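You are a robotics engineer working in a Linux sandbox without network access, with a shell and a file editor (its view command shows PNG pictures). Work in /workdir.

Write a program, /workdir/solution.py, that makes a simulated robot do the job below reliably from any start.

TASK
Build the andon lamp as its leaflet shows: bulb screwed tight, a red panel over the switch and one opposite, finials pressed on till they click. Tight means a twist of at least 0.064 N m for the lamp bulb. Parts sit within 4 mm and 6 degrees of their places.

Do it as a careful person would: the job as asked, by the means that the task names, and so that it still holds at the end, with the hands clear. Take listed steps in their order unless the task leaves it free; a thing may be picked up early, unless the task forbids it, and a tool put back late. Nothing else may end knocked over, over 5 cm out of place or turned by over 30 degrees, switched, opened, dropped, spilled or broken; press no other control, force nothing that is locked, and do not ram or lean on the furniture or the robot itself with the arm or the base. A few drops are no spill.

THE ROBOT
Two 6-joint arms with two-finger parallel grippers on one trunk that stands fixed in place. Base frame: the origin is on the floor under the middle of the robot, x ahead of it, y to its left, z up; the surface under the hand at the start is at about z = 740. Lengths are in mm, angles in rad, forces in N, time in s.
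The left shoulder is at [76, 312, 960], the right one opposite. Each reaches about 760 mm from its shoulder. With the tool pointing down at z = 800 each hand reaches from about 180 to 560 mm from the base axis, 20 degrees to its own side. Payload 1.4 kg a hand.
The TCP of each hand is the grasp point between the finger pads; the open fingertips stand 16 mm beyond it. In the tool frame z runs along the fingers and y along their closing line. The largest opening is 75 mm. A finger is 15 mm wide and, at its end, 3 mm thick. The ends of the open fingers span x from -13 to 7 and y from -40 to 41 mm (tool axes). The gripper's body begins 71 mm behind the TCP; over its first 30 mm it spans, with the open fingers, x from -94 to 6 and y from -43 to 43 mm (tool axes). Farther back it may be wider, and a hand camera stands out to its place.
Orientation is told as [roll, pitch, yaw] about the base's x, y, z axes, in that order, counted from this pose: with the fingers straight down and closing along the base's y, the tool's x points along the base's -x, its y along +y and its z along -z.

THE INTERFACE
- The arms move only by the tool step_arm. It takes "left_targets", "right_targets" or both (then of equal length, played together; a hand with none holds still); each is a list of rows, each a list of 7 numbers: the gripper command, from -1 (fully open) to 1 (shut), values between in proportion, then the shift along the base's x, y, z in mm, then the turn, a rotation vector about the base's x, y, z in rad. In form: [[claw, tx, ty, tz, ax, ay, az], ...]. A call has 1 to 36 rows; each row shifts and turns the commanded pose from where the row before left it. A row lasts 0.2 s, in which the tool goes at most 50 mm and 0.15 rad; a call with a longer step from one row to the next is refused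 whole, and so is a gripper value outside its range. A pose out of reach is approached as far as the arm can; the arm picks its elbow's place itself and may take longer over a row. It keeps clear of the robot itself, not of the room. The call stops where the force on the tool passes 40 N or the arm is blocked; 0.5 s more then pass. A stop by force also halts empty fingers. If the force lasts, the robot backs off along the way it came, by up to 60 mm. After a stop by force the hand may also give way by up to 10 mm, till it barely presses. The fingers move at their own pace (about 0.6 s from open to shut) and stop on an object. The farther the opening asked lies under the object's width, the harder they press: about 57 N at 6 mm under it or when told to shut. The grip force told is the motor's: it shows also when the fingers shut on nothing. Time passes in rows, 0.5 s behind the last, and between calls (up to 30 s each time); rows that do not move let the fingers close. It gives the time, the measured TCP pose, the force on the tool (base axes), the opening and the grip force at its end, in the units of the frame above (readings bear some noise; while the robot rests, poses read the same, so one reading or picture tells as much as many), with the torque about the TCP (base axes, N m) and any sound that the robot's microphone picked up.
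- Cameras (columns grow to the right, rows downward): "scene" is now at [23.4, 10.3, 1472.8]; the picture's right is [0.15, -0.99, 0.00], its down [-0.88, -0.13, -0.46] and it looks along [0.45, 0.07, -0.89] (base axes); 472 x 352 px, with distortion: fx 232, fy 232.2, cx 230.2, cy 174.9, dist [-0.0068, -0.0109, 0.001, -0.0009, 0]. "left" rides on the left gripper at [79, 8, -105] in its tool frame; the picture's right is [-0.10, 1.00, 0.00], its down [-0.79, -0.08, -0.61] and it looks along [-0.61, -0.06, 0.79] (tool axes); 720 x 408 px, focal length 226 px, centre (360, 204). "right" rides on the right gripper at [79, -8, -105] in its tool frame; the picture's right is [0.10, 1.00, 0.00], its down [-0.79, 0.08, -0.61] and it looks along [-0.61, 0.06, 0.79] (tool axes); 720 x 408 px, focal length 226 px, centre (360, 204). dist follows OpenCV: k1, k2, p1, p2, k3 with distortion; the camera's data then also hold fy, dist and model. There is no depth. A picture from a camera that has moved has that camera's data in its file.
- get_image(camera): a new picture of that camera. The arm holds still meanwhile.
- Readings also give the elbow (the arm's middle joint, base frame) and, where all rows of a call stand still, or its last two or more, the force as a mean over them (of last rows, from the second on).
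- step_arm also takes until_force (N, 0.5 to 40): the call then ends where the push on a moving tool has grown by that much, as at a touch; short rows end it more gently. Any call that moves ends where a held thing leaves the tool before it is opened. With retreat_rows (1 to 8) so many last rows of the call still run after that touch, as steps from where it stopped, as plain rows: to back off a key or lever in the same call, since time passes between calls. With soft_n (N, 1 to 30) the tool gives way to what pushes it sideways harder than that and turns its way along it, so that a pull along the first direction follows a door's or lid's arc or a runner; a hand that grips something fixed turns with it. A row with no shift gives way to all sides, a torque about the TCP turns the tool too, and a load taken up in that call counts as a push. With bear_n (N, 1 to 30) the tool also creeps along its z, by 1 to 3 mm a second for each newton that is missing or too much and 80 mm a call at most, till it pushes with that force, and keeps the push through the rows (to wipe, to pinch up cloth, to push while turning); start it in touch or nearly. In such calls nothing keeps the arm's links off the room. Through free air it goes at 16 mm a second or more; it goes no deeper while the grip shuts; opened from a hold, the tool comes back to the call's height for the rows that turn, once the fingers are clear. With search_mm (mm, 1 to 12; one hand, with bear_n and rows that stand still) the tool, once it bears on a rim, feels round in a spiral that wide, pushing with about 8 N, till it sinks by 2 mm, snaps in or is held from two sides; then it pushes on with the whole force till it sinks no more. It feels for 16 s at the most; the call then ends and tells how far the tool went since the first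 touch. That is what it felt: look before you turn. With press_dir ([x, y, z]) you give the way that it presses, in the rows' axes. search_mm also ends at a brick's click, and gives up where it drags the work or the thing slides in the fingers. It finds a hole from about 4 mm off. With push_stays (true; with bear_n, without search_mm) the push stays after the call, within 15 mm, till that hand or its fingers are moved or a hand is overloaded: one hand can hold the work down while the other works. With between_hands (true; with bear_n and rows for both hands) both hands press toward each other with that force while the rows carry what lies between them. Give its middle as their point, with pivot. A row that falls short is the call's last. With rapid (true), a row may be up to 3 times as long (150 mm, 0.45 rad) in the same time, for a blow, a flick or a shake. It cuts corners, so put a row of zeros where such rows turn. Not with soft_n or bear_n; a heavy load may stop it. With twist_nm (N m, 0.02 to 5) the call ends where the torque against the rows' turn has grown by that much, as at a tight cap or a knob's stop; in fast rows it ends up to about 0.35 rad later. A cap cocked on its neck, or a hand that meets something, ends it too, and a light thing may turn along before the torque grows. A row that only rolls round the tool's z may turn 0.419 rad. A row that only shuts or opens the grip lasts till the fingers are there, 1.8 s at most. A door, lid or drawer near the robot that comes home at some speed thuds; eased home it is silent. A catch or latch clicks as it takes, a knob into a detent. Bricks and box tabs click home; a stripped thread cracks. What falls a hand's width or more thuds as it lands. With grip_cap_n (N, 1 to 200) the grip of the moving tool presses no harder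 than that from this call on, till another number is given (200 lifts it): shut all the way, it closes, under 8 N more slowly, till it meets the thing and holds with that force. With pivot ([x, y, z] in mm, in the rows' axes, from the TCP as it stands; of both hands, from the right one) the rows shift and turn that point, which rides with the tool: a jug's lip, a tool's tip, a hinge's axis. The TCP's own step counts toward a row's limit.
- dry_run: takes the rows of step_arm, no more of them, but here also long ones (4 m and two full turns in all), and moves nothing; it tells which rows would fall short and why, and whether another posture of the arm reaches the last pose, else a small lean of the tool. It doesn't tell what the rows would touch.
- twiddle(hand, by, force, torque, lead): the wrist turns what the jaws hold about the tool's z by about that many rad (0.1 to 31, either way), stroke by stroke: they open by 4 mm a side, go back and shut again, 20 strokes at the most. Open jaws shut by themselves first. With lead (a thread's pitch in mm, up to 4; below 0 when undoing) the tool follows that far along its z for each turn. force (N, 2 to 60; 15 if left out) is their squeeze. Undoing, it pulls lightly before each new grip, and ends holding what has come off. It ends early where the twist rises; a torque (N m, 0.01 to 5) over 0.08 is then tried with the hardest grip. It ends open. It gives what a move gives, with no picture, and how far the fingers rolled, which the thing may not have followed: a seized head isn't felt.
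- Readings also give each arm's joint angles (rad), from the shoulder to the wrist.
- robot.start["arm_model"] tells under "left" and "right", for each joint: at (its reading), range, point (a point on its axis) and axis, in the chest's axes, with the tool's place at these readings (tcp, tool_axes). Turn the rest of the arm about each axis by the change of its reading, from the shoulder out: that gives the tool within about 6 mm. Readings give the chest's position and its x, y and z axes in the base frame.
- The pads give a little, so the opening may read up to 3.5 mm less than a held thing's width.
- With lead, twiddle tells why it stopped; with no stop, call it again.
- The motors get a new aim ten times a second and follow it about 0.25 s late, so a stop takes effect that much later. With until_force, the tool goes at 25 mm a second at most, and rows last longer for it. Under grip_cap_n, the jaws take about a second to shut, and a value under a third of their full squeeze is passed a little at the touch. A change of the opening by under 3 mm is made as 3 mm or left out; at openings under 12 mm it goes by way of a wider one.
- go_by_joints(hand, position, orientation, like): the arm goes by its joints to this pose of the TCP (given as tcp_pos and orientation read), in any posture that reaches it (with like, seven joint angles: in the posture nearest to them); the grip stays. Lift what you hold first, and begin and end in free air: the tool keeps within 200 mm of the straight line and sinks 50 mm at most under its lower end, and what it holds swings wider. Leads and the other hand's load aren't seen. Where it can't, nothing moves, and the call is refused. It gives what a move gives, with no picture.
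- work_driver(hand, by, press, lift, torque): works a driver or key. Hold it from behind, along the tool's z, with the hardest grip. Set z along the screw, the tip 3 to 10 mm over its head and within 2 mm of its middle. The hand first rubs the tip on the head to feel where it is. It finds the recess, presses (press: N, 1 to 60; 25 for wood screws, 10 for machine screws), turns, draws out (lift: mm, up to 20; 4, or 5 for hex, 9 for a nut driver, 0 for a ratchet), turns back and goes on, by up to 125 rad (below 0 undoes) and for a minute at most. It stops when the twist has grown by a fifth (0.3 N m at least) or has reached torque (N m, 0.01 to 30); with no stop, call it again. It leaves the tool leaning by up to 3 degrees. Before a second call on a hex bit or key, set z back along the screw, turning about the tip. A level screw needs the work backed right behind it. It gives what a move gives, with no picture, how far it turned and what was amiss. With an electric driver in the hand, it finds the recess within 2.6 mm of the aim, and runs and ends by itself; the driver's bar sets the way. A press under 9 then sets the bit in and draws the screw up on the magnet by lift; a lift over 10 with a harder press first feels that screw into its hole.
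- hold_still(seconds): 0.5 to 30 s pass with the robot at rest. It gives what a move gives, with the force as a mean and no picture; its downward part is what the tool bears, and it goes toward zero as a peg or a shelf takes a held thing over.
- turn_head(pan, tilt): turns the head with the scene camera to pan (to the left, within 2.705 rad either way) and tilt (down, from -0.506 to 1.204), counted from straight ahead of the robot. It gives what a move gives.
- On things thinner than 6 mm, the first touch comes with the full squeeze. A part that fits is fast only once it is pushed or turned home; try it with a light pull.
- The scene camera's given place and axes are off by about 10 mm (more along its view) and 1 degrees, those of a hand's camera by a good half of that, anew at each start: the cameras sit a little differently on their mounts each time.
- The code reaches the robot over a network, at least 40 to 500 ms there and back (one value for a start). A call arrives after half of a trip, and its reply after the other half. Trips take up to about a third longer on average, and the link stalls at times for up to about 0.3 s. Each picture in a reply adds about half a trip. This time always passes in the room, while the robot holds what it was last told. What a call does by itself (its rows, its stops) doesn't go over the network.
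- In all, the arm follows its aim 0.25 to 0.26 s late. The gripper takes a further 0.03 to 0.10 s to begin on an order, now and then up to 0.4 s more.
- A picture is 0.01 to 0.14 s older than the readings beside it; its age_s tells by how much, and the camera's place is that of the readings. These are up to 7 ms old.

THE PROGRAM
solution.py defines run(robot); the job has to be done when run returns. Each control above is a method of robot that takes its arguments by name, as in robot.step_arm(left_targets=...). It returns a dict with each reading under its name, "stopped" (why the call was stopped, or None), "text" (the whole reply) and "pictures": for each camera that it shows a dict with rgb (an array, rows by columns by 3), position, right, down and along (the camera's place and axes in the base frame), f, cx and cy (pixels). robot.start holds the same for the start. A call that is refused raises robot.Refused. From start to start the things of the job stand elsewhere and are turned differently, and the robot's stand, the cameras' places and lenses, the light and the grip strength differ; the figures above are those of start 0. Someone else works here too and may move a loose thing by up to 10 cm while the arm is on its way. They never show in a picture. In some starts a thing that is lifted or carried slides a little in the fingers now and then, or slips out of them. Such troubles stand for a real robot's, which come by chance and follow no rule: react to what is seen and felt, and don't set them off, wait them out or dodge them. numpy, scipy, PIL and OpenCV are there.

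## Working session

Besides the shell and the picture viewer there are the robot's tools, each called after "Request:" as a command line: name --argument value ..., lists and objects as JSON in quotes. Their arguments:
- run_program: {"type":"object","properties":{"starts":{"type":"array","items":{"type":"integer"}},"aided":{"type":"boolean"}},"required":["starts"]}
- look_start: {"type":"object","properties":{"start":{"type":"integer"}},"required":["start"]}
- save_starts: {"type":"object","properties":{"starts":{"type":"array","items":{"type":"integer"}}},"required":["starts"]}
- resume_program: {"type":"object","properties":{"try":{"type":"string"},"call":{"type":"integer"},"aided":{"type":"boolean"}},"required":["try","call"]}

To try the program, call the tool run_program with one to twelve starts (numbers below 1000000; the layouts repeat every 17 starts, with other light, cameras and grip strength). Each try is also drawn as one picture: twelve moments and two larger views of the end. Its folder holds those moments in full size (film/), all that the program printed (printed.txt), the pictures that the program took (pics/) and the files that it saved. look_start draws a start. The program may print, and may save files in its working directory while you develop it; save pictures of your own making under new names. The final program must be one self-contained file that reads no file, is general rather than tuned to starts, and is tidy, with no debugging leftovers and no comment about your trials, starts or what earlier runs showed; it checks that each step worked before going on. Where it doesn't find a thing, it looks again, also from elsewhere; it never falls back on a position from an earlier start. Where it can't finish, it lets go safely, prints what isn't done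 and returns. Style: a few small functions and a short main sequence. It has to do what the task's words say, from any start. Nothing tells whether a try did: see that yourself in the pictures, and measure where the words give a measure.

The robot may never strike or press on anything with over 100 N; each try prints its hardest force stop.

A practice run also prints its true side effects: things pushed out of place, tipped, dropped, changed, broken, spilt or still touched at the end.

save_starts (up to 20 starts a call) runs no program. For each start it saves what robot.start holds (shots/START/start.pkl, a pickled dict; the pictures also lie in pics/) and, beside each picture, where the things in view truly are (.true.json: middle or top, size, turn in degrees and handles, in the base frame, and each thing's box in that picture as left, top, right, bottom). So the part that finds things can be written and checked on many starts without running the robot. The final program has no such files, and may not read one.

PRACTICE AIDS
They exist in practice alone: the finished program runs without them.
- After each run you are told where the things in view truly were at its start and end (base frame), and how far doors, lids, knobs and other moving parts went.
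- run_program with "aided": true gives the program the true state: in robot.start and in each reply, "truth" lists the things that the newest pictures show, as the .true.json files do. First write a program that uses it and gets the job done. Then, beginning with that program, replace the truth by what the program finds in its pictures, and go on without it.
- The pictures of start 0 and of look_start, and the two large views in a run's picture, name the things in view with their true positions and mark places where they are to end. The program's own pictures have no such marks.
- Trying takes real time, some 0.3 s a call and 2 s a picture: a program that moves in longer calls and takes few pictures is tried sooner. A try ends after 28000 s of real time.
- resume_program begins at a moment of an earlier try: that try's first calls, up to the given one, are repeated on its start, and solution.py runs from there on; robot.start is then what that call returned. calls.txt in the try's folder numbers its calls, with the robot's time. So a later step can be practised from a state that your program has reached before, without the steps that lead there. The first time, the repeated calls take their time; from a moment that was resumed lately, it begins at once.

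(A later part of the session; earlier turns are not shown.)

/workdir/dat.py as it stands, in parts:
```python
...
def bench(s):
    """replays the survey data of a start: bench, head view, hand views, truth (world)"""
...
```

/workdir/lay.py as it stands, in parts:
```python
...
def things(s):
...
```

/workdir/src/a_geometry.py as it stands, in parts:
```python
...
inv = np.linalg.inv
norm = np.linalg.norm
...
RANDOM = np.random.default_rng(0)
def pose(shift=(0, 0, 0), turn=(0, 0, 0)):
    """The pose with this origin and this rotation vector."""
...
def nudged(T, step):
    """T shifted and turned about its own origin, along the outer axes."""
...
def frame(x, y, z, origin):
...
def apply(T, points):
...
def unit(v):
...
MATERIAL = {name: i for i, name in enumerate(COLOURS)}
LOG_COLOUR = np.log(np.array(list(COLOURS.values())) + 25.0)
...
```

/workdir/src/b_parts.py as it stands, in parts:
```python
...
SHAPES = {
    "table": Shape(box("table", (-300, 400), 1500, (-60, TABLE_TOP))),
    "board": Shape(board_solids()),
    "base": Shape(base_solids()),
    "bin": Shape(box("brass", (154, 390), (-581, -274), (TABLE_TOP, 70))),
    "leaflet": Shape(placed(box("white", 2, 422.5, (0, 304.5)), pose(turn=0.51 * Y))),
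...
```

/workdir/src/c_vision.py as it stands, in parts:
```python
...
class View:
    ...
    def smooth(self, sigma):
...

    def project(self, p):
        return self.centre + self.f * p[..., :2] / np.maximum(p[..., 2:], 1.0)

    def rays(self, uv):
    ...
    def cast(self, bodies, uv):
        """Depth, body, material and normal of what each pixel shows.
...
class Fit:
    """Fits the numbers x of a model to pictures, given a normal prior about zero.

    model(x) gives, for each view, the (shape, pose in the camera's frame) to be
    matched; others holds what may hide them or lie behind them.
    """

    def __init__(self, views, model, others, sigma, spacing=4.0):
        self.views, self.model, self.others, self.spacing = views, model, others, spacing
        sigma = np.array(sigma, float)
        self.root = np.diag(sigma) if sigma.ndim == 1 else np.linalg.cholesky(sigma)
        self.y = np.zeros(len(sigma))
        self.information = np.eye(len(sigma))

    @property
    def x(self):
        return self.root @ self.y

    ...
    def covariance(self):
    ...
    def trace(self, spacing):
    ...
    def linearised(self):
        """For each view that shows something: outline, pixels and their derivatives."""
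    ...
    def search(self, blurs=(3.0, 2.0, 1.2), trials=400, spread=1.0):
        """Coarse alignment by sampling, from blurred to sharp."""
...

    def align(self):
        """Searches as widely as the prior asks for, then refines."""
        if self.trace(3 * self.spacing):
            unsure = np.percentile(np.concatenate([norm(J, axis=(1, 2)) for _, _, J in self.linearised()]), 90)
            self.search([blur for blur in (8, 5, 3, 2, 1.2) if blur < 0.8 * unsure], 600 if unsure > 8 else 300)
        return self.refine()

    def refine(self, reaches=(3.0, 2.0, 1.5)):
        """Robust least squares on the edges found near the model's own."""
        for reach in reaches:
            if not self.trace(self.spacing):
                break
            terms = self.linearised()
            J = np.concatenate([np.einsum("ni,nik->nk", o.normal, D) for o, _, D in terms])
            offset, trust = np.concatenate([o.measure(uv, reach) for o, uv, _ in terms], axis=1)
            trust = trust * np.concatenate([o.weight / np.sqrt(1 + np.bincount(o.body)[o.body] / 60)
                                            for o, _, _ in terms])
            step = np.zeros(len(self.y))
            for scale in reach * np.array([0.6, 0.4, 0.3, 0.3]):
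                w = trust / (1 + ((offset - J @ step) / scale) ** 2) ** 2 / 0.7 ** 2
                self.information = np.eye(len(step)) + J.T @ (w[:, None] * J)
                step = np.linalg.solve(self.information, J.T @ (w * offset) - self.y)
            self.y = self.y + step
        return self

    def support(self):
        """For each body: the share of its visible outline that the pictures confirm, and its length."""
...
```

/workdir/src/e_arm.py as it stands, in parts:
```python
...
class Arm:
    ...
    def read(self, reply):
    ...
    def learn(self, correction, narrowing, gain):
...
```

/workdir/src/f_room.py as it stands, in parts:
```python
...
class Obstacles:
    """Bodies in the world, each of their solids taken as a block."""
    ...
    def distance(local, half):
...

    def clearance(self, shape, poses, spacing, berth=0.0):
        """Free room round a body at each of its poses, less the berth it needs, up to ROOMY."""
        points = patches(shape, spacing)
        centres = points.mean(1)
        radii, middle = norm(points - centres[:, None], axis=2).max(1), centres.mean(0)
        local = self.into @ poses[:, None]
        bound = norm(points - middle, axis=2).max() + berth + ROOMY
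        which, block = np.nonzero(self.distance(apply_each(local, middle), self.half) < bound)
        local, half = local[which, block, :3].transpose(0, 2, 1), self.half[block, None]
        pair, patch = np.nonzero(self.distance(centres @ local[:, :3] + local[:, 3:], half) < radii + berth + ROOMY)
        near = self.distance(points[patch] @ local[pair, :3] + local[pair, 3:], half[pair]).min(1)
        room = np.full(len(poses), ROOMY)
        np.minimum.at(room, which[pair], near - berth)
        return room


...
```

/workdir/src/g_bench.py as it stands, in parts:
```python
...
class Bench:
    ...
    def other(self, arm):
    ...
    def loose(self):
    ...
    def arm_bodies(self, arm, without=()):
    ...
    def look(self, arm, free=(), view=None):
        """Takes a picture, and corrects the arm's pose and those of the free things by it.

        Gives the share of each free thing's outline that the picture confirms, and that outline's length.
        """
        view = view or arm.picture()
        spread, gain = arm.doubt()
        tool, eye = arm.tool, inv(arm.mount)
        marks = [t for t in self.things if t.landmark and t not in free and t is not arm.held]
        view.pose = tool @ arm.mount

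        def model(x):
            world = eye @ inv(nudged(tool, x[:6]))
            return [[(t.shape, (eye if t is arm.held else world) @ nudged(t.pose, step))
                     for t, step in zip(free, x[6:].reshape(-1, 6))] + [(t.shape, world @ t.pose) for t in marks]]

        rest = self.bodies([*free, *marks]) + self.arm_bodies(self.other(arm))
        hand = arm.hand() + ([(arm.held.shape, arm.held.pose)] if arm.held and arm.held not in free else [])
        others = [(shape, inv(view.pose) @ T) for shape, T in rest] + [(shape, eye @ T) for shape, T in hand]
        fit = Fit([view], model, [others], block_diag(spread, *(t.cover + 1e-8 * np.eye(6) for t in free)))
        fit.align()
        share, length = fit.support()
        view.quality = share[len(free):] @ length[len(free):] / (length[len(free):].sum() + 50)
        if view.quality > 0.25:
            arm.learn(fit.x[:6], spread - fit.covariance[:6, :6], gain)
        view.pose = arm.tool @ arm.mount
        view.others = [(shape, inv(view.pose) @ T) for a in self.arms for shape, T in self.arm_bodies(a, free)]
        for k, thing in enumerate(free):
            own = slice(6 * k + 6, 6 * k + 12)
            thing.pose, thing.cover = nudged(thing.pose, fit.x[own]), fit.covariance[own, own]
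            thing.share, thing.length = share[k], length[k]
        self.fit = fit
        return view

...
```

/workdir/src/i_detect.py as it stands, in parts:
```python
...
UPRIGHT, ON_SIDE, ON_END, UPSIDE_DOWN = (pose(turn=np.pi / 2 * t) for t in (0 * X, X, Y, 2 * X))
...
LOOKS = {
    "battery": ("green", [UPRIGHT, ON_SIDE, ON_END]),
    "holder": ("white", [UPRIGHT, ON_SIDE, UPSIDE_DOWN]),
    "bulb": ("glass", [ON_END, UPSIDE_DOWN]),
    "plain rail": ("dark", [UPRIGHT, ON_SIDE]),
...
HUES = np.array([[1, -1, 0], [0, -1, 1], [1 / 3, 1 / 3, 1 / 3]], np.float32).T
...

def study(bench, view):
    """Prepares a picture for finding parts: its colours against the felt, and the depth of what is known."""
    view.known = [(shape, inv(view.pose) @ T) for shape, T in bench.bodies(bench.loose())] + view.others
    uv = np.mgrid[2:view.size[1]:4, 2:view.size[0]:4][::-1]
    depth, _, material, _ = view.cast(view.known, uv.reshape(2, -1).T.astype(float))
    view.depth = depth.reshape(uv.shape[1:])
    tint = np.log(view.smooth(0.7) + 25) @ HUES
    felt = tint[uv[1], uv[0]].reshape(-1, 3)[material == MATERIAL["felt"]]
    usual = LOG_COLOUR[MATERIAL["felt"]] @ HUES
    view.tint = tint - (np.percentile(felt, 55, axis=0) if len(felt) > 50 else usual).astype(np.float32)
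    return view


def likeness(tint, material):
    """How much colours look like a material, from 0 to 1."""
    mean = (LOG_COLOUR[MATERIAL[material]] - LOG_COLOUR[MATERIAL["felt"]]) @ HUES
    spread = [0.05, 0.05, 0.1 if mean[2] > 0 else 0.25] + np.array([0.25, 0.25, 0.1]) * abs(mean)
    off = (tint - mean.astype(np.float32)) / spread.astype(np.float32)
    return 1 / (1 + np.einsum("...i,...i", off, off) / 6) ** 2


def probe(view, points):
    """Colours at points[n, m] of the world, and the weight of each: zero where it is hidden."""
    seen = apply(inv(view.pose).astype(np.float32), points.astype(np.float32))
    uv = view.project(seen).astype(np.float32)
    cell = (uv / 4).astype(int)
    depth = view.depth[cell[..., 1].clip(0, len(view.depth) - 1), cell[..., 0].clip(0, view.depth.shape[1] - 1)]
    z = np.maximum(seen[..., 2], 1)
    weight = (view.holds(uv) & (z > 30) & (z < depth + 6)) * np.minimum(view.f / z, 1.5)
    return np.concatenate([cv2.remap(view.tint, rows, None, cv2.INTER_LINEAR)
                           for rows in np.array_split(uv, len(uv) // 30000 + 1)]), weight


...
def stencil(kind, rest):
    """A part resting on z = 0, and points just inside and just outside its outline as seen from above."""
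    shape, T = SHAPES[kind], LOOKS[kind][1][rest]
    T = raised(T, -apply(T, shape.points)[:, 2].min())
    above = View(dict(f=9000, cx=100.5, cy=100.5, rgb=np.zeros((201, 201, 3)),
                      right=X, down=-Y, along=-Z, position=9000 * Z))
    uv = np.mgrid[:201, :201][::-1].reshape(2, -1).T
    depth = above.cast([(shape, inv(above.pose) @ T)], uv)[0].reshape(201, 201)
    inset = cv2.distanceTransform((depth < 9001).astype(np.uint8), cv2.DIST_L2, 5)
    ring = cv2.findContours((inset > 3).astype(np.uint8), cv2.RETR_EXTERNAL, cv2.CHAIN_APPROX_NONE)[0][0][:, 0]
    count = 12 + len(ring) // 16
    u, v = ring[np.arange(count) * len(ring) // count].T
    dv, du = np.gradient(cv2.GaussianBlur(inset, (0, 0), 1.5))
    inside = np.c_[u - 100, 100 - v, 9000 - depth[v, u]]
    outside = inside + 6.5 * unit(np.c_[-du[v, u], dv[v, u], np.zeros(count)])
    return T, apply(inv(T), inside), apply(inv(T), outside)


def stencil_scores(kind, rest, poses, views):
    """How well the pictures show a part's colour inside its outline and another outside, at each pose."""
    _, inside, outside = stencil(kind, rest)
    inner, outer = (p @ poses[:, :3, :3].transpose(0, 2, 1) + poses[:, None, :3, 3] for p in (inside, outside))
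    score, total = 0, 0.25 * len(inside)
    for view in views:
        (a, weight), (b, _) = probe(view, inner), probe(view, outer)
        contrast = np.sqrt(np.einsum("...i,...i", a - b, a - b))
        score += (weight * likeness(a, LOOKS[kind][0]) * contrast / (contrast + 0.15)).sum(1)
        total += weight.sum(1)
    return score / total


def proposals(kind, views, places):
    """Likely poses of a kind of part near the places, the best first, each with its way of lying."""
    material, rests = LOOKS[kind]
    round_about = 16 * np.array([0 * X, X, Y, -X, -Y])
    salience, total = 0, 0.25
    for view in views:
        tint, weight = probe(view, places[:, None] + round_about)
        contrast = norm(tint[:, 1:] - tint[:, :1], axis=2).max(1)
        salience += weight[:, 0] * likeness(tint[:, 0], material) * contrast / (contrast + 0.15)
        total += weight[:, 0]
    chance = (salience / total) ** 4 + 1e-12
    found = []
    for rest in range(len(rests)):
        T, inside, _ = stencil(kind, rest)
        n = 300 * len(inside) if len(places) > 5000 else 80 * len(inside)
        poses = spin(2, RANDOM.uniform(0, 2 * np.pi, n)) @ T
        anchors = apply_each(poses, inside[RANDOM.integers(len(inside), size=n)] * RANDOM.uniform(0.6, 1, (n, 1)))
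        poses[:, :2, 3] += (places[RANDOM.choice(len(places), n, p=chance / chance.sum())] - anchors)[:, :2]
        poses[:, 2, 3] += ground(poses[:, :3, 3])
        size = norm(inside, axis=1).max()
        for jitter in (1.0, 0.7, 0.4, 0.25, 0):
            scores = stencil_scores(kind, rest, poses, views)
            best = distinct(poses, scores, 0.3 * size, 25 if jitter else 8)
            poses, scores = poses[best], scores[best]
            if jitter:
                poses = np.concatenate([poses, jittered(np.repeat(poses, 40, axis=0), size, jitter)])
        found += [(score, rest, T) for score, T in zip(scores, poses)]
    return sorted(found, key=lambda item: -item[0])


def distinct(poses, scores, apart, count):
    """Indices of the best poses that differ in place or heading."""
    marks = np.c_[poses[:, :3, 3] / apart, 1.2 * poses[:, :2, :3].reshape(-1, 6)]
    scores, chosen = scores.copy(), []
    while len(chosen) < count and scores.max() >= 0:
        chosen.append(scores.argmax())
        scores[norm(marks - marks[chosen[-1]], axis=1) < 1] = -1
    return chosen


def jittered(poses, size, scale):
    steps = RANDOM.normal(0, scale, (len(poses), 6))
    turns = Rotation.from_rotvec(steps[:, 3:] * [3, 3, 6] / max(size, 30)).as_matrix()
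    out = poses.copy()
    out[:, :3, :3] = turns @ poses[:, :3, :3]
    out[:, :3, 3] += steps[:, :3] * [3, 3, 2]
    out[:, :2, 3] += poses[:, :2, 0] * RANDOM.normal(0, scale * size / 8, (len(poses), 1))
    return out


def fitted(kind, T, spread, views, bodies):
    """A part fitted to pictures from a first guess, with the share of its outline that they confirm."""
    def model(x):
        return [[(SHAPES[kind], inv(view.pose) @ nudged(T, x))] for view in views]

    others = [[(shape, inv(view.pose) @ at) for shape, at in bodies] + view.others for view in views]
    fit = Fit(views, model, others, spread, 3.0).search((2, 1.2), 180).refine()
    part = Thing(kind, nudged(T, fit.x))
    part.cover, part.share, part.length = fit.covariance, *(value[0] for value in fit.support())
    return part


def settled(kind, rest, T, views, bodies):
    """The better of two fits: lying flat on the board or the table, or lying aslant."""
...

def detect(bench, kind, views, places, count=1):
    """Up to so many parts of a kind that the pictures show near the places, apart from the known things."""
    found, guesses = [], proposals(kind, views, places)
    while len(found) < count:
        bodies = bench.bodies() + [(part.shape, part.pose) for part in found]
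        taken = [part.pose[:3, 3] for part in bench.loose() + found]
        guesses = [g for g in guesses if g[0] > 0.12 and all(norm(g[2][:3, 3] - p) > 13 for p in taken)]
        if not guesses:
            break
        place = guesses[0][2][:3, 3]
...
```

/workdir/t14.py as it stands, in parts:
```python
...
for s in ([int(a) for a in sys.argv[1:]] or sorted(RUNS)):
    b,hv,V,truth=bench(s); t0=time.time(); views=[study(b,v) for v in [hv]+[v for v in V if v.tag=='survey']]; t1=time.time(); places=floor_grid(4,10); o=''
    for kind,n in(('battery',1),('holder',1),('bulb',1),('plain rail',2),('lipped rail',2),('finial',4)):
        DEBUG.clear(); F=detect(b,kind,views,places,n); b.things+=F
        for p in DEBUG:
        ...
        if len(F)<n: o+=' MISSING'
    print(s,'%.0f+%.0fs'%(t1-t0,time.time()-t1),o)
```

View /workdir/v/a.png

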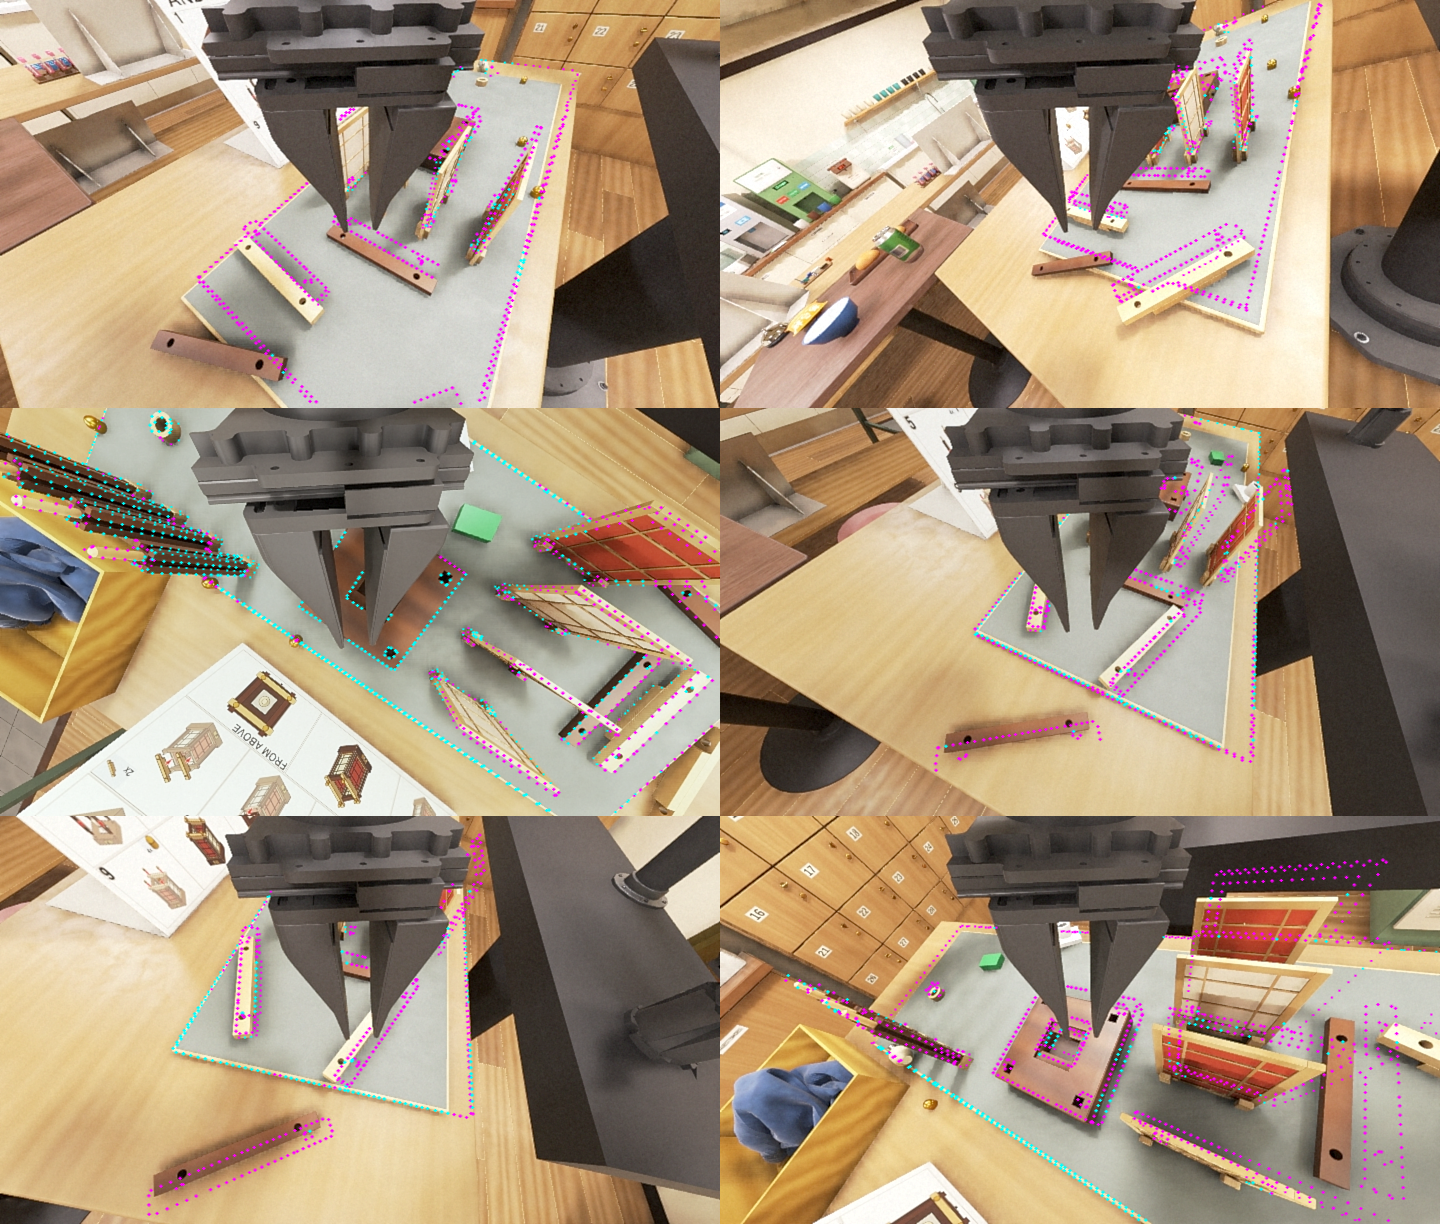

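```bash
cd /workdir && python - <<'E'
s=open('src/c_vision.py').read()
s=s.replace('''    matched; others holds what may hide them or lie behind them.
    """

    def __init__(self, views, model, others, sigma, spacing=4.0):
        self.views, self.model, self.others, self.spacing = views, model, others, spacing
''','''    matched; others holds what may hide them or lie behind them.  faith tells how
    much each body counts in the fine fit.
    """

    def __init__(self, views, model, others, sigma, spacing=4.0, faith=None):
        self.views, self.model, self.others, self.spacing = views, model, others, spacing
        self.faith = np.ones(99) if faith is None else np.array(faith)
''')
a=s.index('    def align(self):'); b=s.index('    def refine(')
s=s[:a]+'''    def unsure(self):
        """By about how many pixels the prior leaves the outlines open."""
        if not self.trace(3 * self.spacing):
            return 0
        return np.percentile(np.concatenate([norm(J, axis=(1, 2)) for _, _, J in self.linearised()]), 80)

    def align(self):
        """Searches as widely as the prior asks for, then refines."""
        unsure = self.unsure()
        blurs = [blur for blur in (8, 5, 3, 2, 1.2) if blur < 0.8 * unsure]
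        return self.search(blurs, 900 if unsure > 8 else 300).refine()

'''+s[b:]
s=s.replace('''o.weight / np.sqrt(1 + np.bincount(o.body)[o.body] / 60)
''','''self.faith[o.body] * o.weight / np.sqrt(1 + np.bincount(o.body)[o.body] / 60)
''')
open('src/c_vision.py','w').write(s)

s=open('src/g_bench.py').read()
a=s.index('        marks = [t for t'); b=s.index('        view.pose = arm.tool @ arm.mount\n        view.others')
s=s[:a]+'''        held = [a.held for a in self.arms]
        marks = [t for t in self.things if t.kind not in ("table", "bin") and t not in [*free, *held]]
        view.pose = tool @ arm.mount

        def model(x):
            world = eye @ inv(nudged(tool, x[:6]))
            return [[(t.shape, (eye if t is arm.held else world) @ nudged(t.pose, step))
                     for t, step in zip(free, x[6:].reshape(-1, 6))] + [(t.shape, world @ t.pose) for t in marks]]

        rest = self.bodies([*free, *marks]) + self.arm_bodies(self.other(arm), free)
        hand = arm.hand() + ([(arm.held.shape, arm.held.pose)] if arm.held and arm.held not in free else [])
        others = [(shape, inv(view.pose) @ T) for shape, T in rest] + [(shape, eye @ T) for shape, T in hand]
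        prior = block_diag(spread, *(t.cover + 1e-8 * np.eye(6) for t in free))
        faith = [1] * len(free) + [1 if t.landmark else 0.01 for t in marks]
        lost, view.quality = np.trace(spread[3:, 3:]) > 0.02 ** 2, -1
        for attempt in range(10 if lost else 1):
            trial = Fit([view], model, [others], prior, faith=faith)
            trial.y[:6] = RANDOM.normal(0, 1, 6) * (attempt > 0)
            found, size = trial.align().support()
            quality = found @ (size * faith) / (size @ faith + 50)
            if quality > view.quality:
                fit, share, length, view.quality = trial, found, size, quality
            if quality > 0.6:
                break
        view.placed = view.quality > (0.5 if lost else 0.25)
        if view.placed:
            arm.learn(fit.x[:6], spread - fit.covariance[:6, :6], gain)
'''+s[b:]
open('src/g_bench.py','w').write(s)

s=open('src/i_detect.py').read()
s=s.replace('''    view.depth = depth.reshape(uv.shape[1:])
''','''    floor = apply(view.pose, view.rays(uv.reshape(2, -1).T) * depth[:, None])[:, 2] < 1
    view.depth = np.where(floor, depth + 8, depth - 45).reshape(uv.shape[1:])
''').replace("(z < depth + 6)","(z < depth)")
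s=s.replace('''            best = distinct(poses, scores, 0.3 * size, 25 if jitter else 8)''','''            best = distinct(poses, scores, 0.3 * size, 16 if jitter else 8)''')
s=s.replace('''1.2 * poses[:, :2, :3].reshape(-1, 6)]''','''0.8 * poses[:, :2, 2], 0.02 * apart * poses[:, :2, 0]]''')
a=s.index('def detect(')
s=s[:a]+'''def detect(bench, kind, views, places):
    """A part of this kind that the pictures show near the places and that is not known yet, or None."""
    bodies = bench.bodies()
    known = Obstacles(bodies[:1] + bodies[1:])
    for thing in bench.loose():
        places = places[Obstacles.distance(apply(inv(thing.pose), places), np.ptp(thing.shape.points, axis=0) / 2) > 3]
    guesses, reach = proposals(kind, views, places), 6 + 0.4 * norm(SHAPES[kind].points, axis=1).max()
    for _ in range(4):
        if not guesses or guesses[0][0] < 0.15:
            break
        place = guesses[0][2][:3, 3]
        here = [g for g in guesses if norm(g[2][:3, 3] - place) < reach]
        guesses = [g for g in guesses if norm(g[2][:3, 3] - place) >= reach]
        rivals = [g for g in here if g[0] > 0.7 * here[0][0]][:4]
        best = sorted(views, key=lambda view: -probe(view, place[None, None] + 8 * np.eye(3))[1].sum())[:3]
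        part = max((settled(kind, rest, T, best, bodies) for _, rest, T in rivals), key=lambda p: p.merit)
        part.score = here[0][0]
        DEBUG.append(part)
        if part.merit > 0.25 and known.clearance(part.shape, part.pose[None], 6)[0] > -6:
            return part
    return None
DEBUG = []
'''
open('src/i_detect.py','w').write(s)
s=open('t14.py').read()
s=s.replace("F=detect(b,kind,views,places,n); b.things+=F","F=[]\n        for _ in range(n):\n            p=detect(b,kind,views,places)\n            if not p: break\n            F.append(p); b.things.append(p)").replace("if v.tag=='survey']","if v.tag=='survey' and v.placed]").replace("print(s,","print(s,' '.join('%d'%(100*v.quality) for v in V[:3]+V[7:10]),")
open('t14.py','w').write(s)
E
(python t14.py 1 2 4 5 6 > v/o1 &  python t14.py 9 12 13 14 16 > v/o2; wait); cat v/o1 v/o2
```

```text
1 77 80 69 72 78 67 1+25s  bat[0.43 0.30 e11 T69/38] hol[0.50 0.57 e1] bul[0.43 0.28 e3] pla[0.48 0.53 e1] pla[0.43 0.56 e1] lip[0.37 0.54 e1] lip[0.36 0.52 e1] fin[0.52 0.47 e1] fin[0.46 0.48 e0] fin[0.45 0.51 @-7,-151 t0] fin[0.42 0.50 @82,-425 t0]
2 63 57 63 56 56 62 1+24s  bat[0.41 0.41 e1] Xhol[0.27 0.16 @244,147 t15] Xhol[0.23 0.06 @200,37 t90] Xhol[0.23 0.18 @242,176 t7] Xhol[0.22 0.05 @194,70 t90] MISSING Xbul[0.30 0.09 @201,151 t180] Xbul[0.28 0.09 @215,31 t90] Xbul[0.26 0.05 @213,124 t90] Xbul[0.26 0.06 @223,-191 t90] MISSING pla[0.52 0.56 e1] pla[0.37 0.42 e2] lip[0.41 0.45 e4] lip[0.41 0.52 e1] fin[0.52 0.52 e0] fin[0.48 0.48 @-117,-407 t0] fin[0.46 0.41 e1] fin[0.44 0.48 @-117,-407 t0]
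4 77 74 81 76 71 85 1+27s  bat[0.36 0.43 e1] hol[0.49 0.51 e1] Xbul[0.38 0.10 @180,-106 t180] Xbul[0.36 0.11 @193,-18 t90] Xbul[0.36 0.10 @180,-104 t180] Xbul[0.36 0.10 @194,3 t90] MISSING pla[0.47 0.62 e1] pla[0.41 0.41 e1] lip[0.39 0.54 e1] Xlip[0.31 0.20 e24] Xlip[0.27 0.16 @-109,365 t180] lip[0.26 0.39 e1] fin[0.50 0.54 e0] fin[0.47 0.60 e1] fin[0.46 0.53 e0] fin[0.47 0.49 e0]
5 71 71 66 59 71 66 1+19s  bat[0.50 0.51 e0] hol[0.47 0.46 e1] Xbul[0.43 0.13 @218,-92 t90] Xbul[0.39 0.04 @230,-27 t90] Xbul[0.38 0.09 @216,-95 t180] Xbul[0.37 0.07 @215,-65 t90] MISSING pla[0.50 0.59 e1] pla[0.50 0.42 e1] lip[0.48 0.67 e1] lip[0.43 0.55 e1] fin[0.53 0.57 e0] fin[0.44 0.46 @78,-397 t0] fin[0.51 0.48 e2 T0/90] fin[0.42 0.50 @156,-194 t0]
6 78 72 73 49 60 51 1+21s  bat[0.47 0.55 e1] hol[0.56 0.59 e1] Xbul[0.43 0.11 @212,-135 t90] Xbul[0.40 0.06 @216,80 t90] Xbul[0.40 0.06 @223,-66 t90] Xbul[0.37 0.08 @220,-101 t90] MISSING pla[0.51 0.49 e0] pla[0.51 0.48 e0] lip[0.45 0.51 e2] lip[0.39 0.45 e4 T177/0] fin[0.56 0.61 @-78,-168 t0] fin[0.53 0.58 @-143,-62 t0] fin[0.39 0.39 e2 T0/104] fin[0.38 0.42 e5 T0/104]
9 80 78 78 71 75 70 1+24s  bat[0.59 0.49 e1] hol[0.52 0.60 e0] bul[0.37 0.37 e1] pla[0.49 0.59 e1] pla[0.48 0.62 e1] lip[0.46 0.60 e1] lip[0.46 0.59 e0] fin[0.52 0.60 @-75,-117 t0] fin[0.48 0.54 e0] fin[0.34 0.42 e0] Xfin[0.27 0.17 @-122,410 t90] MISSING
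12 61 57 56 60 52 58 1+25s  bat[0.65 0.54 e1] hol[0.53 0.52 e1] bul[0.43 0.35 e1] pla[0.48 0.64 e1] pla[0.44 0.46 e0] lip[0.38 0.49 e1] lip[0.35 0.37 e18] fin[0.52 0.55 e0] fin[0.41 0.47 e1] fin[0.41 0.43 @35,-360 t0] fin[0.41 0.47 e1]
13 68 64 60 78 60 64 1+26s  bat[0.63 0.56 e1] hol[0.53 0.55 e1] Xbul[0.44 0.07 @160,98 t90] Xbul[0.41 0.07 @163,-12 t90] Xbul[0.40 0.09 @164,-59 t90] Xbul[0.40 0.05 @168,54 t90] MISSING pla[0.46 0.48 e1] pla[0.44 0.57 e1] lip[0.43 0.61 e0] lip[0.41 0.56 e1] fin[0.51 0.51 @-168,-186 t0] fin[0.51 0.59 e0] fin[0.48 0.45 e0] fin[0.49 0.56 e0]
14 70 71 65 69 70 69 1+22s  bat[0.52 0.45 e0] hol[0.55 0.48 e1] Xbul[0.42 0.08 @188,134 t90] Xbul[0.40 0.17 @60,-409 t180] Xbul[0.39 0.10 @189,92 t90] Xbul[0.36 0.10 @184,153 t90] MISSING pla[0.48 0.51 e1] pla[0.47 0.44 e1] lip[0.41 0.49 e4] lip[0.40 0.47 e3] fin[0.49 0.49 @-105,-4 t0] fin[0.48 0.54 e1] fin[0.48 0.53 e0] fin[0.48 0.45 e1]
16 60 59 74 62 63 53 1+28s  bat[0.42 0.35 e0] hol[0.35 0.27 e1] Xbul[0.29 0.06 @181,-184 t90] Xbul[0.26 0.11 @174,-124 t180] Xbul[0.25 0.07 @183,-90 t90] Xbul[0.25 0.07 @181,-150 t90] MISSING pla[0.47 0.47 e0] pla[0.44 0.44 e2] lip[0.39 0.51 e1] lip[0.37 0.54 e1] fin[0.48 0.50 @40,-95 t0] fin[0.42 0.48 e0] fin[0.41 0.39 e2 T90/0] fin[0.40 0.36 e2]
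```

```bash
cd /workdir && python - <<'E'
s=open('src/i_detect.py').read()
s=s.replace('''    view.depth = np.where(floor, depth + 8, depth - 45).reshape(uv.shape[1:])
''','''    view.depth = cv2.erode(np.where(floor, depth + 25, depth - 45).reshape(uv.shape[1:]), np.ones((2, 2)))
''')
s=s.replace('''    "battery": ("green", [UPRIGHT, ON_SIDE, ON_END]),''','''    "battery": ("green", [UPRIGHT, pose(turn=0.55 * X), ON_SIDE, ON_END]),''')
s=s.replace('''[ON_END, UPSIDE_DOWN]),''','''[ON_END, pose(turn=2.1 * Y)]),''')
s=s.replace('''    depth = above.cast([(shape, inv(above.pose) @ T)], uv)[0].reshape(201, 201)
''','''    depth = above.cast([(shape, inv(above.pose) @ T)], uv)[0].reshape(201, 201)
''')
s=s.replace('''    outside = inside + 6.5 * unit(np.c_[-du[v, u], dv[v, u], np.zeros(count)])
''','''    halo = 6.5 + np.minimum(9000 - depth.min() - inside[:, 2:], 7) * (kind in ROUND)
    outside = inside + halo * unit(np.c_[-du[v, u], dv[v, u], np.zeros(count)])
''')
s=s.replace('HUES =','ROUND = ("bulb", "finial")\nHUES =',1)
s=s.replace("score, total = 0, 0.25 * len(inside)","score, total = 0, 0.5 * len(inside)")
s=s.replace("salience, total = 0, 0.25","salience, total = 0, 0.5")
s=s.replace('''    known = Obstacles(bodies[:1] + bodies[1:])
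    for thing in bench.loose():
        places = places[Obstacles.distance(apply(inv(thing.pose), places), np.ptp(thing.shape.points, axis=0) / 2) > 3]
''','''    known = Obstacles(bodies)
    places = places[known.gaps(places) > 3]
    for leaflet in (t for t in bench.things if t.kind == "leaflet"):
        x, y, _ = apply(inv(leaflet.pose), places).T
        places = places[(x < 0) | (abs(y) > 215)]
''')
s=s.replace('''        if part.merit > 0.25 and known.clearance(part.shape, part.pose[None], 6)[0] > -6:''','''        if part.merit > 0.25 and known.gaps(part.pose[None, :3, 3])[0] > 0:''')
s=s.replace("0.7 * here[0][0]][:4]","0.65 * here[0][0]][:6]")
s=s.replace("/ max(size, 30)","/ max(size, 20)")
open('src/i_detect.py','w').write(s)
s=open('src/f_room.py').read()
s=s.replace('''    def clearance(self''','''    def gaps(self, points):
        """Distance from each point to the nearest block."""
        return functools.reduce(np.minimum, (self.distance(apply(T, points), half)
                                             for T, half in zip(self.into, self.half)))

    def clearance(self''')
open('src/f_room.py','w').write(s)
E
(python t14.py 1 2 4 5 6 > v/o1 &  python t14.py 9 12 13 14 16 > v/o2; wait); cat v/o1 v/o2 | sed 's/^\([0-9]*\) [0-9 ]* 1+/\1 /'
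```

```text
1 32s  bat[0.39 0.25 e9 T103/38] hol[0.47 0.54 e1] Xbul[0.39 0.23 e7] Xbul[0.37 0.18 e20] Xbul[0.33 0.07 @223,-29 t90] Xbul[0.33 0.08 @191,233 t120] MISSING pla[0.44 0.50 e2] pla[0.39 0.52 e0] lip[0.34 0.51 e1] Xlip[0.34 0.51 e1] lip[0.31 0.37 e1] fin[0.49 0.44 e1] fin[0.43 0.50 @-7,-151 t0] fin[0.42 0.49 @83,-425 t90] fin[0.41 0.49 e0]
2 32s  bat[0.34 0.35 e1] Xhol[0.20 0.11 @241,184 t0] Xhol[0.16 0.05 @206,85 t90] Xhol[0.16 0.09 @244,144 t9] Xhol[0.15 0.10 @214,154 t180] MISSING Xbul[0.39 0.06 @215,167 t90] Xbul[0.33 0.10 @216,157 t120] Xbul[0.33 0.08 @203,50 t120] Xbul[0.32 0.07 @198,140 t120] MISSING pla[0.48 0.53 e1] pla[0.33 0.39 e2] lip[0.37 0.47 e4] lip[0.34 0.48 e1] fin[0.50 0.49 e0] fin[0.51 0.50 @-117,-407 t0] Xfin[0.47 0.50 @-117,-407 t0] fin[0.43 0.40 e1] Xfin[0.49 0.45 @-117,-407 t0] MISSING
4 33s  bat[0.33 0.41 e1] hol[0.46 0.49 e1] Xbul[0.39 0.13 @202,132 t90] Xbul[0.37 0.10 @192,9 t90] Xbul[0.36 0.09 @203,79 t90] Xbul[0.35 0.05 @210,170 t90] MISSING pla[0.43 0.58 e0] Xpla[0.38 0.52 e1] pla[0.36 0.27 e1] lip[0.36 0.57 e1] Xlip[0.26 0.19 e28 T180/0] lip[0.24 0.38 e1] fin[0.45 0.53 e0] fin[0.45 0.57 e0] fin[0.42 0.45 e0] Xfin[0.42 0.57 e1] Xfin[0.41 0.59 e0] fin[0.39 0.53 e0]
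5 30s  bat[0.46 0.49 e0] hol[0.43 0.44 e1] Xbul[0.40 0.13 @225,-93 t90] Xbul[0.40 0.14 @218,-90 t90] Xbul[0.39 0.04 @229,148 t90] Xbul[0.38 0.12 @218,-32 t120] MISSING pla[0.46 0.55 e1] Xpla[0.45 0.47 e1] pla[0.28 0.27 e2] lip[0.42 0.62 e1] Xlip[0.44 0.62 e1] lip[0.39 0.51 e1] fin[0.48 0.53 e0] fin[0.38 0.44 @-200,-244 t0] fin[0.38 0.49 @156,-194 t0] Xfin[0.44 0.58 e1] fin[0.37 0.42 @79,-397 t0]
6 26s  bat[0.42 0.51 e1] hol[0.52 0.50 e0] bul[0.37 0.28 e22 T82/90] pla[0.46 0.47 e0] pla[0.43 0.49 e1] lip[0.40 0.49 e2] Xlip[0.37 0.49 e4] Xlip[0.26 0.19 @98,450 t0] lip[0.26 0.28 e2] fin[0.53 0.58 @-78,-168 t0] fin[0.49 0.56 @-143,-62 t0] fin[0.36 0.38 e1 T90/104] Xfin[0.35 0.32 e5 T0/104] MISSING
9 33s  bat[0.56 0.46 e1] hol[0.48 0.57 e0] bul[0.39 0.39 e1] pla[0.46 0.58 e3] Xpla[0.46 0.53 e1] pla[0.42 0.45 e0] lip[0.42 0.57 e1] Xlip[0.43 0.58 e1] lip[0.35 0.52 e2] fin[0.50 0.54 @-75,-117 t0] fin[0.46 0.54 e0] fin[0.38 0.42 e0] Xfin[0.22 0.15 @-89,356 t90] Xfin[0.21 0.17 @-258,498 t0] Xfin[0.20 0.10 @-116,588 t0] Xfin[0.20 0.09 @124,-453 t0] MISSING
12 34s  bat[0.62 0.53 e1] hol[0.50 0.49 e1] bul[0.43 0.33 e1] pla[0.47 0.61 e1] pla[0.40 0.44 e0] lip[0.35 0.47 e0] Xlip[0.36 0.47 e1] Xlip[0.28 0.25 @-203,389 t0] Xlip[0.23 0.06 @-239,344 t180] Xlip[0.22 0.24 e1] MISSING fin[0.48 0.52 e0] fin[0.40 0.49 e1] Xfin[0.37 0.49 e1] fin[0.36 0.37 @149,-131 t90] Xfin[0.37 0.48 e1] fin[0.36 0.43 @37,-360 t90]
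13 36s  bat[0.59 0.53 e1] hol[0.50 0.51 e1] Xbul[0.43 0.08 @159,175 t90] Xbul[0.42 0.07 @157,119 t90] Xbul[0.40 0.07 @155,137 t120] Xbul[0.38 0.07 @151,181 t120] MISSING pla[0.44 0.45 e1] pla[0.42 0.53 e1] lip[0.42 0.58 e0] Xlip[0.39 0.55 e0] lip[0.38 0.41 e0] fin[0.50 0.47 @-168,-186 t0] fin[0.49 0.56 e0] fin[0.43 0.47 @-153,-417 t0] Xfin[0.49 0.57 e0] fin[0.32 0.28 e1 T90/0]
14 27s  bat[0.48 0.45 e1] hol[0.51 0.43 e1] bul[0.42 0.27 e27 T120/90] pla[0.45 0.48 e1] Xpla[0.41 0.46 e1] pla[0.40 0.47 e1] lip[0.38 0.46 e4] Xlip[0.38 0.46 e4] lip[0.37 0.45 e0] fin[0.47 0.48 @-105,-4 t0] fin[0.46 0.51 e0] fin[0.46 0.55 e1] fin[0.40 0.42 e1]
16 32s  bat[0.39 0.33 e1] Xhol[0.33 0.25 e1] Xhol[0.21 0.04 @209,-30 t0] Xhol[0.21 0.04 @172,-186 t90] Xhol[0.21 0.03 @189,-84 t180] MISSING Xbul[0.30 0.06 @181,-184 t90] Xbul[0.28 0.07 @184,-90 t90] Xbul[0.28 0.09 @181,-121 t90] Xbul[0.22 0.06 @168,-170 t120] MISSING pla[0.44 0.44 e1] pla[0.41 0.41 e1] lip[0.38 0.48 e1] Xlip[0.37 0.48 e1] Xlip[0.27 0.29 @-15,445 t0] lip[0.27 0.31 e1] fin[0.45 0.50 @40,-95 t0] fin[0.41 0.46 e0] fin[0.37 0.48 @-40,-418 t0] fin[0.38 0.39 e2 T90/0]
```

```bash
cd /workdir && python - <<'E'
s=open('src/i_detect.py').read()
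a=s.index('def study('); b=s.index('def likeness(')
s=s[:a]+'''def coarse_grid(view):
    return np.mgrid[2:view.size[1]:4, 2:view.size[0]:4][::-1].transpose(1, 2, 0)


def mask(view, bodies):
    """For every fourth pixel, the depth up to which a part would show apart from the bodies, and their material."""
    uv = coarse_grid(view)
    depth, _, material, _ = view.cast(bodies, uv.reshape(-1, 2))
    low = apply(view.pose, view.rays(uv.reshape(-1, 2)) * depth[:, None])[:, 2] < 1
    floor = low & np.isin(material, [MATERIAL[name] for name in ("felt", "table", "light")])
    depth = np.where(floor, depth + 25, depth - 45).reshape(uv.shape[:2])
    return cv2.erode(depth, np.ones((2, 2))), material.reshape(uv.shape[:2])


def study(bench, view):
    """Prepares a picture for finding parts: masks what stands there anyway, and takes colours against the felt."""
    view.open, material = mask(view, view.sees(bench.bodies(bench.loose())) + view.others)
    tint = np.log(view.smooth(0.7) + 25) @ HUES
    felt = tint[2::4, 2::4][material == MATERIAL["felt"]]
    usual = LOG_COLOUR[MATERIAL["felt"]] @ HUES
    view.tint = tint - (np.percentile(felt, 55, axis=0) if len(felt) > 50 else usual).astype(np.float32)
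    return view


'''+s[b:]
s=s.replace('''    known = Obstacles(bodies)
''','''    known, loose = Obstacles(bodies), [(t.shape, t.pose) for t in bench.loose()]
    for view in views:
        view.depth = np.minimum(view.open, mask(view, view.sees(loose))[0]) if loose else view.open
''')
s=s.replace("[[(shape, inv(view.pose) @ at) for shape, at in bodies] + view.others for view in views]","[view.sees(bodies) + view.others for view in views]")
open('src/i_detect.py','w').write(s)
s=open('src/c_vision.py').read()
s=s.replace('''    def project(self, p):''','''    def sees(self, bodies):
        """The bodies of the world in the camera's frame."""
        world = inv(self.pose)
        return [(shape, world @ T) for shape, T in bodies]

    def project(self, p):''')
open('src/c_vision.py','w').write(s)
E
(python t14.py 1 2 4 5 6 > v/o1 &  python t14.py 9 12 13 14 16 > v/o2; wait); cat v/o1 v/o2 | sed 's/^\([0-9]*\) [0-9 ]* 1+/\1 /; s/[a-z]*\[0.[0-9]* 0.[3-7][0-9] e[0-3]\] *//g'
```

```text
1 22s  bat[0.39 0.25 e9 T103/38] bul[0.41 0.28 e3] fin[0.43 0.49 @-7,-151 t0] fin[0.42 0.48 @83,-425 t90] 
2 27s  MISSING Xbul[0.29 0.12 @135,-213 t103] Xbul[0.28 0.18 e5] Xbul[0.25 0.11 @132,-207 t90] Xbul[0.24 0.06 @130,-193 t90] MISSING lip[0.38 0.46 e4] fin[0.49 0.48 @-117,-407 t0] 
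4 28s  
5 29s  Xbul[0.27 0.11 @-105,327 t120] Xbul[0.27 0.07 @-90,358 t90] Xbul[0.23 0.07 @-81,370 t90] Xbul[0.23 0.20 e21 T120/90] MISSING pla[0.28 0.26 e2] fin[0.39 0.47 @156,-194 t0] fin[0.40 0.41 @79,-397 t0] fin[0.38 0.43 @-200,-244 t0]
6 27s  Xlip[0.28 0.19 e2 T4/90] Xlip[0.23 0.09 @-146,469 t180] Xlip[0.20 0.11 @-215,-252 t89] Xlip[0.15 0.07 @-63,474 t180] MISSING fin[0.52 0.59 @-78,-168 t0] fin[0.48 0.56 @-143,-62 t0] fin[0.36 0.39 e0 T90/104] fin[0.29 0.39 @120,-293 t0]
9 23s  fin[0.50 0.55 @-75,-117 t0] Xfin[0.22 0.16 @-258,504 t0] MISSING
12 30s  Xlip[0.26 0.25 e1] Xlip[0.23 0.11 @-210,-39 t92] Xlip[0.23 0.08 @-239,378 t180] Xlip[0.22 0.10 @-239,407 t0] MISSING fin[0.36 0.40 @36,-360 t0] fin[0.36 0.29 @147,-129 t0]
13 34s  Xbul[0.28 0.06 @139,121 t120] Xbul[0.23 0.06 @137,161 t120] Xbul[0.21 0.04 @238,277 t90] Xbul[0.21 0.08 @194,276 t90] MISSING fin[0.47 0.47 @-168,-186 t0] fin[0.42 0.47 @-153,-417 t0] Xfin[0.34 0.23 e4] MISSING
14 28s  bul[0.42 0.25 e19 T120/90] lip[0.38 0.47 e4] fin[0.47 0.48 @-105,-4 t0] 
16 26s  hol[0.32 0.25 e1] fin[0.46 0.50 @40,-95 t0] fin[0.38 0.46 @-40,-418 t0]
```

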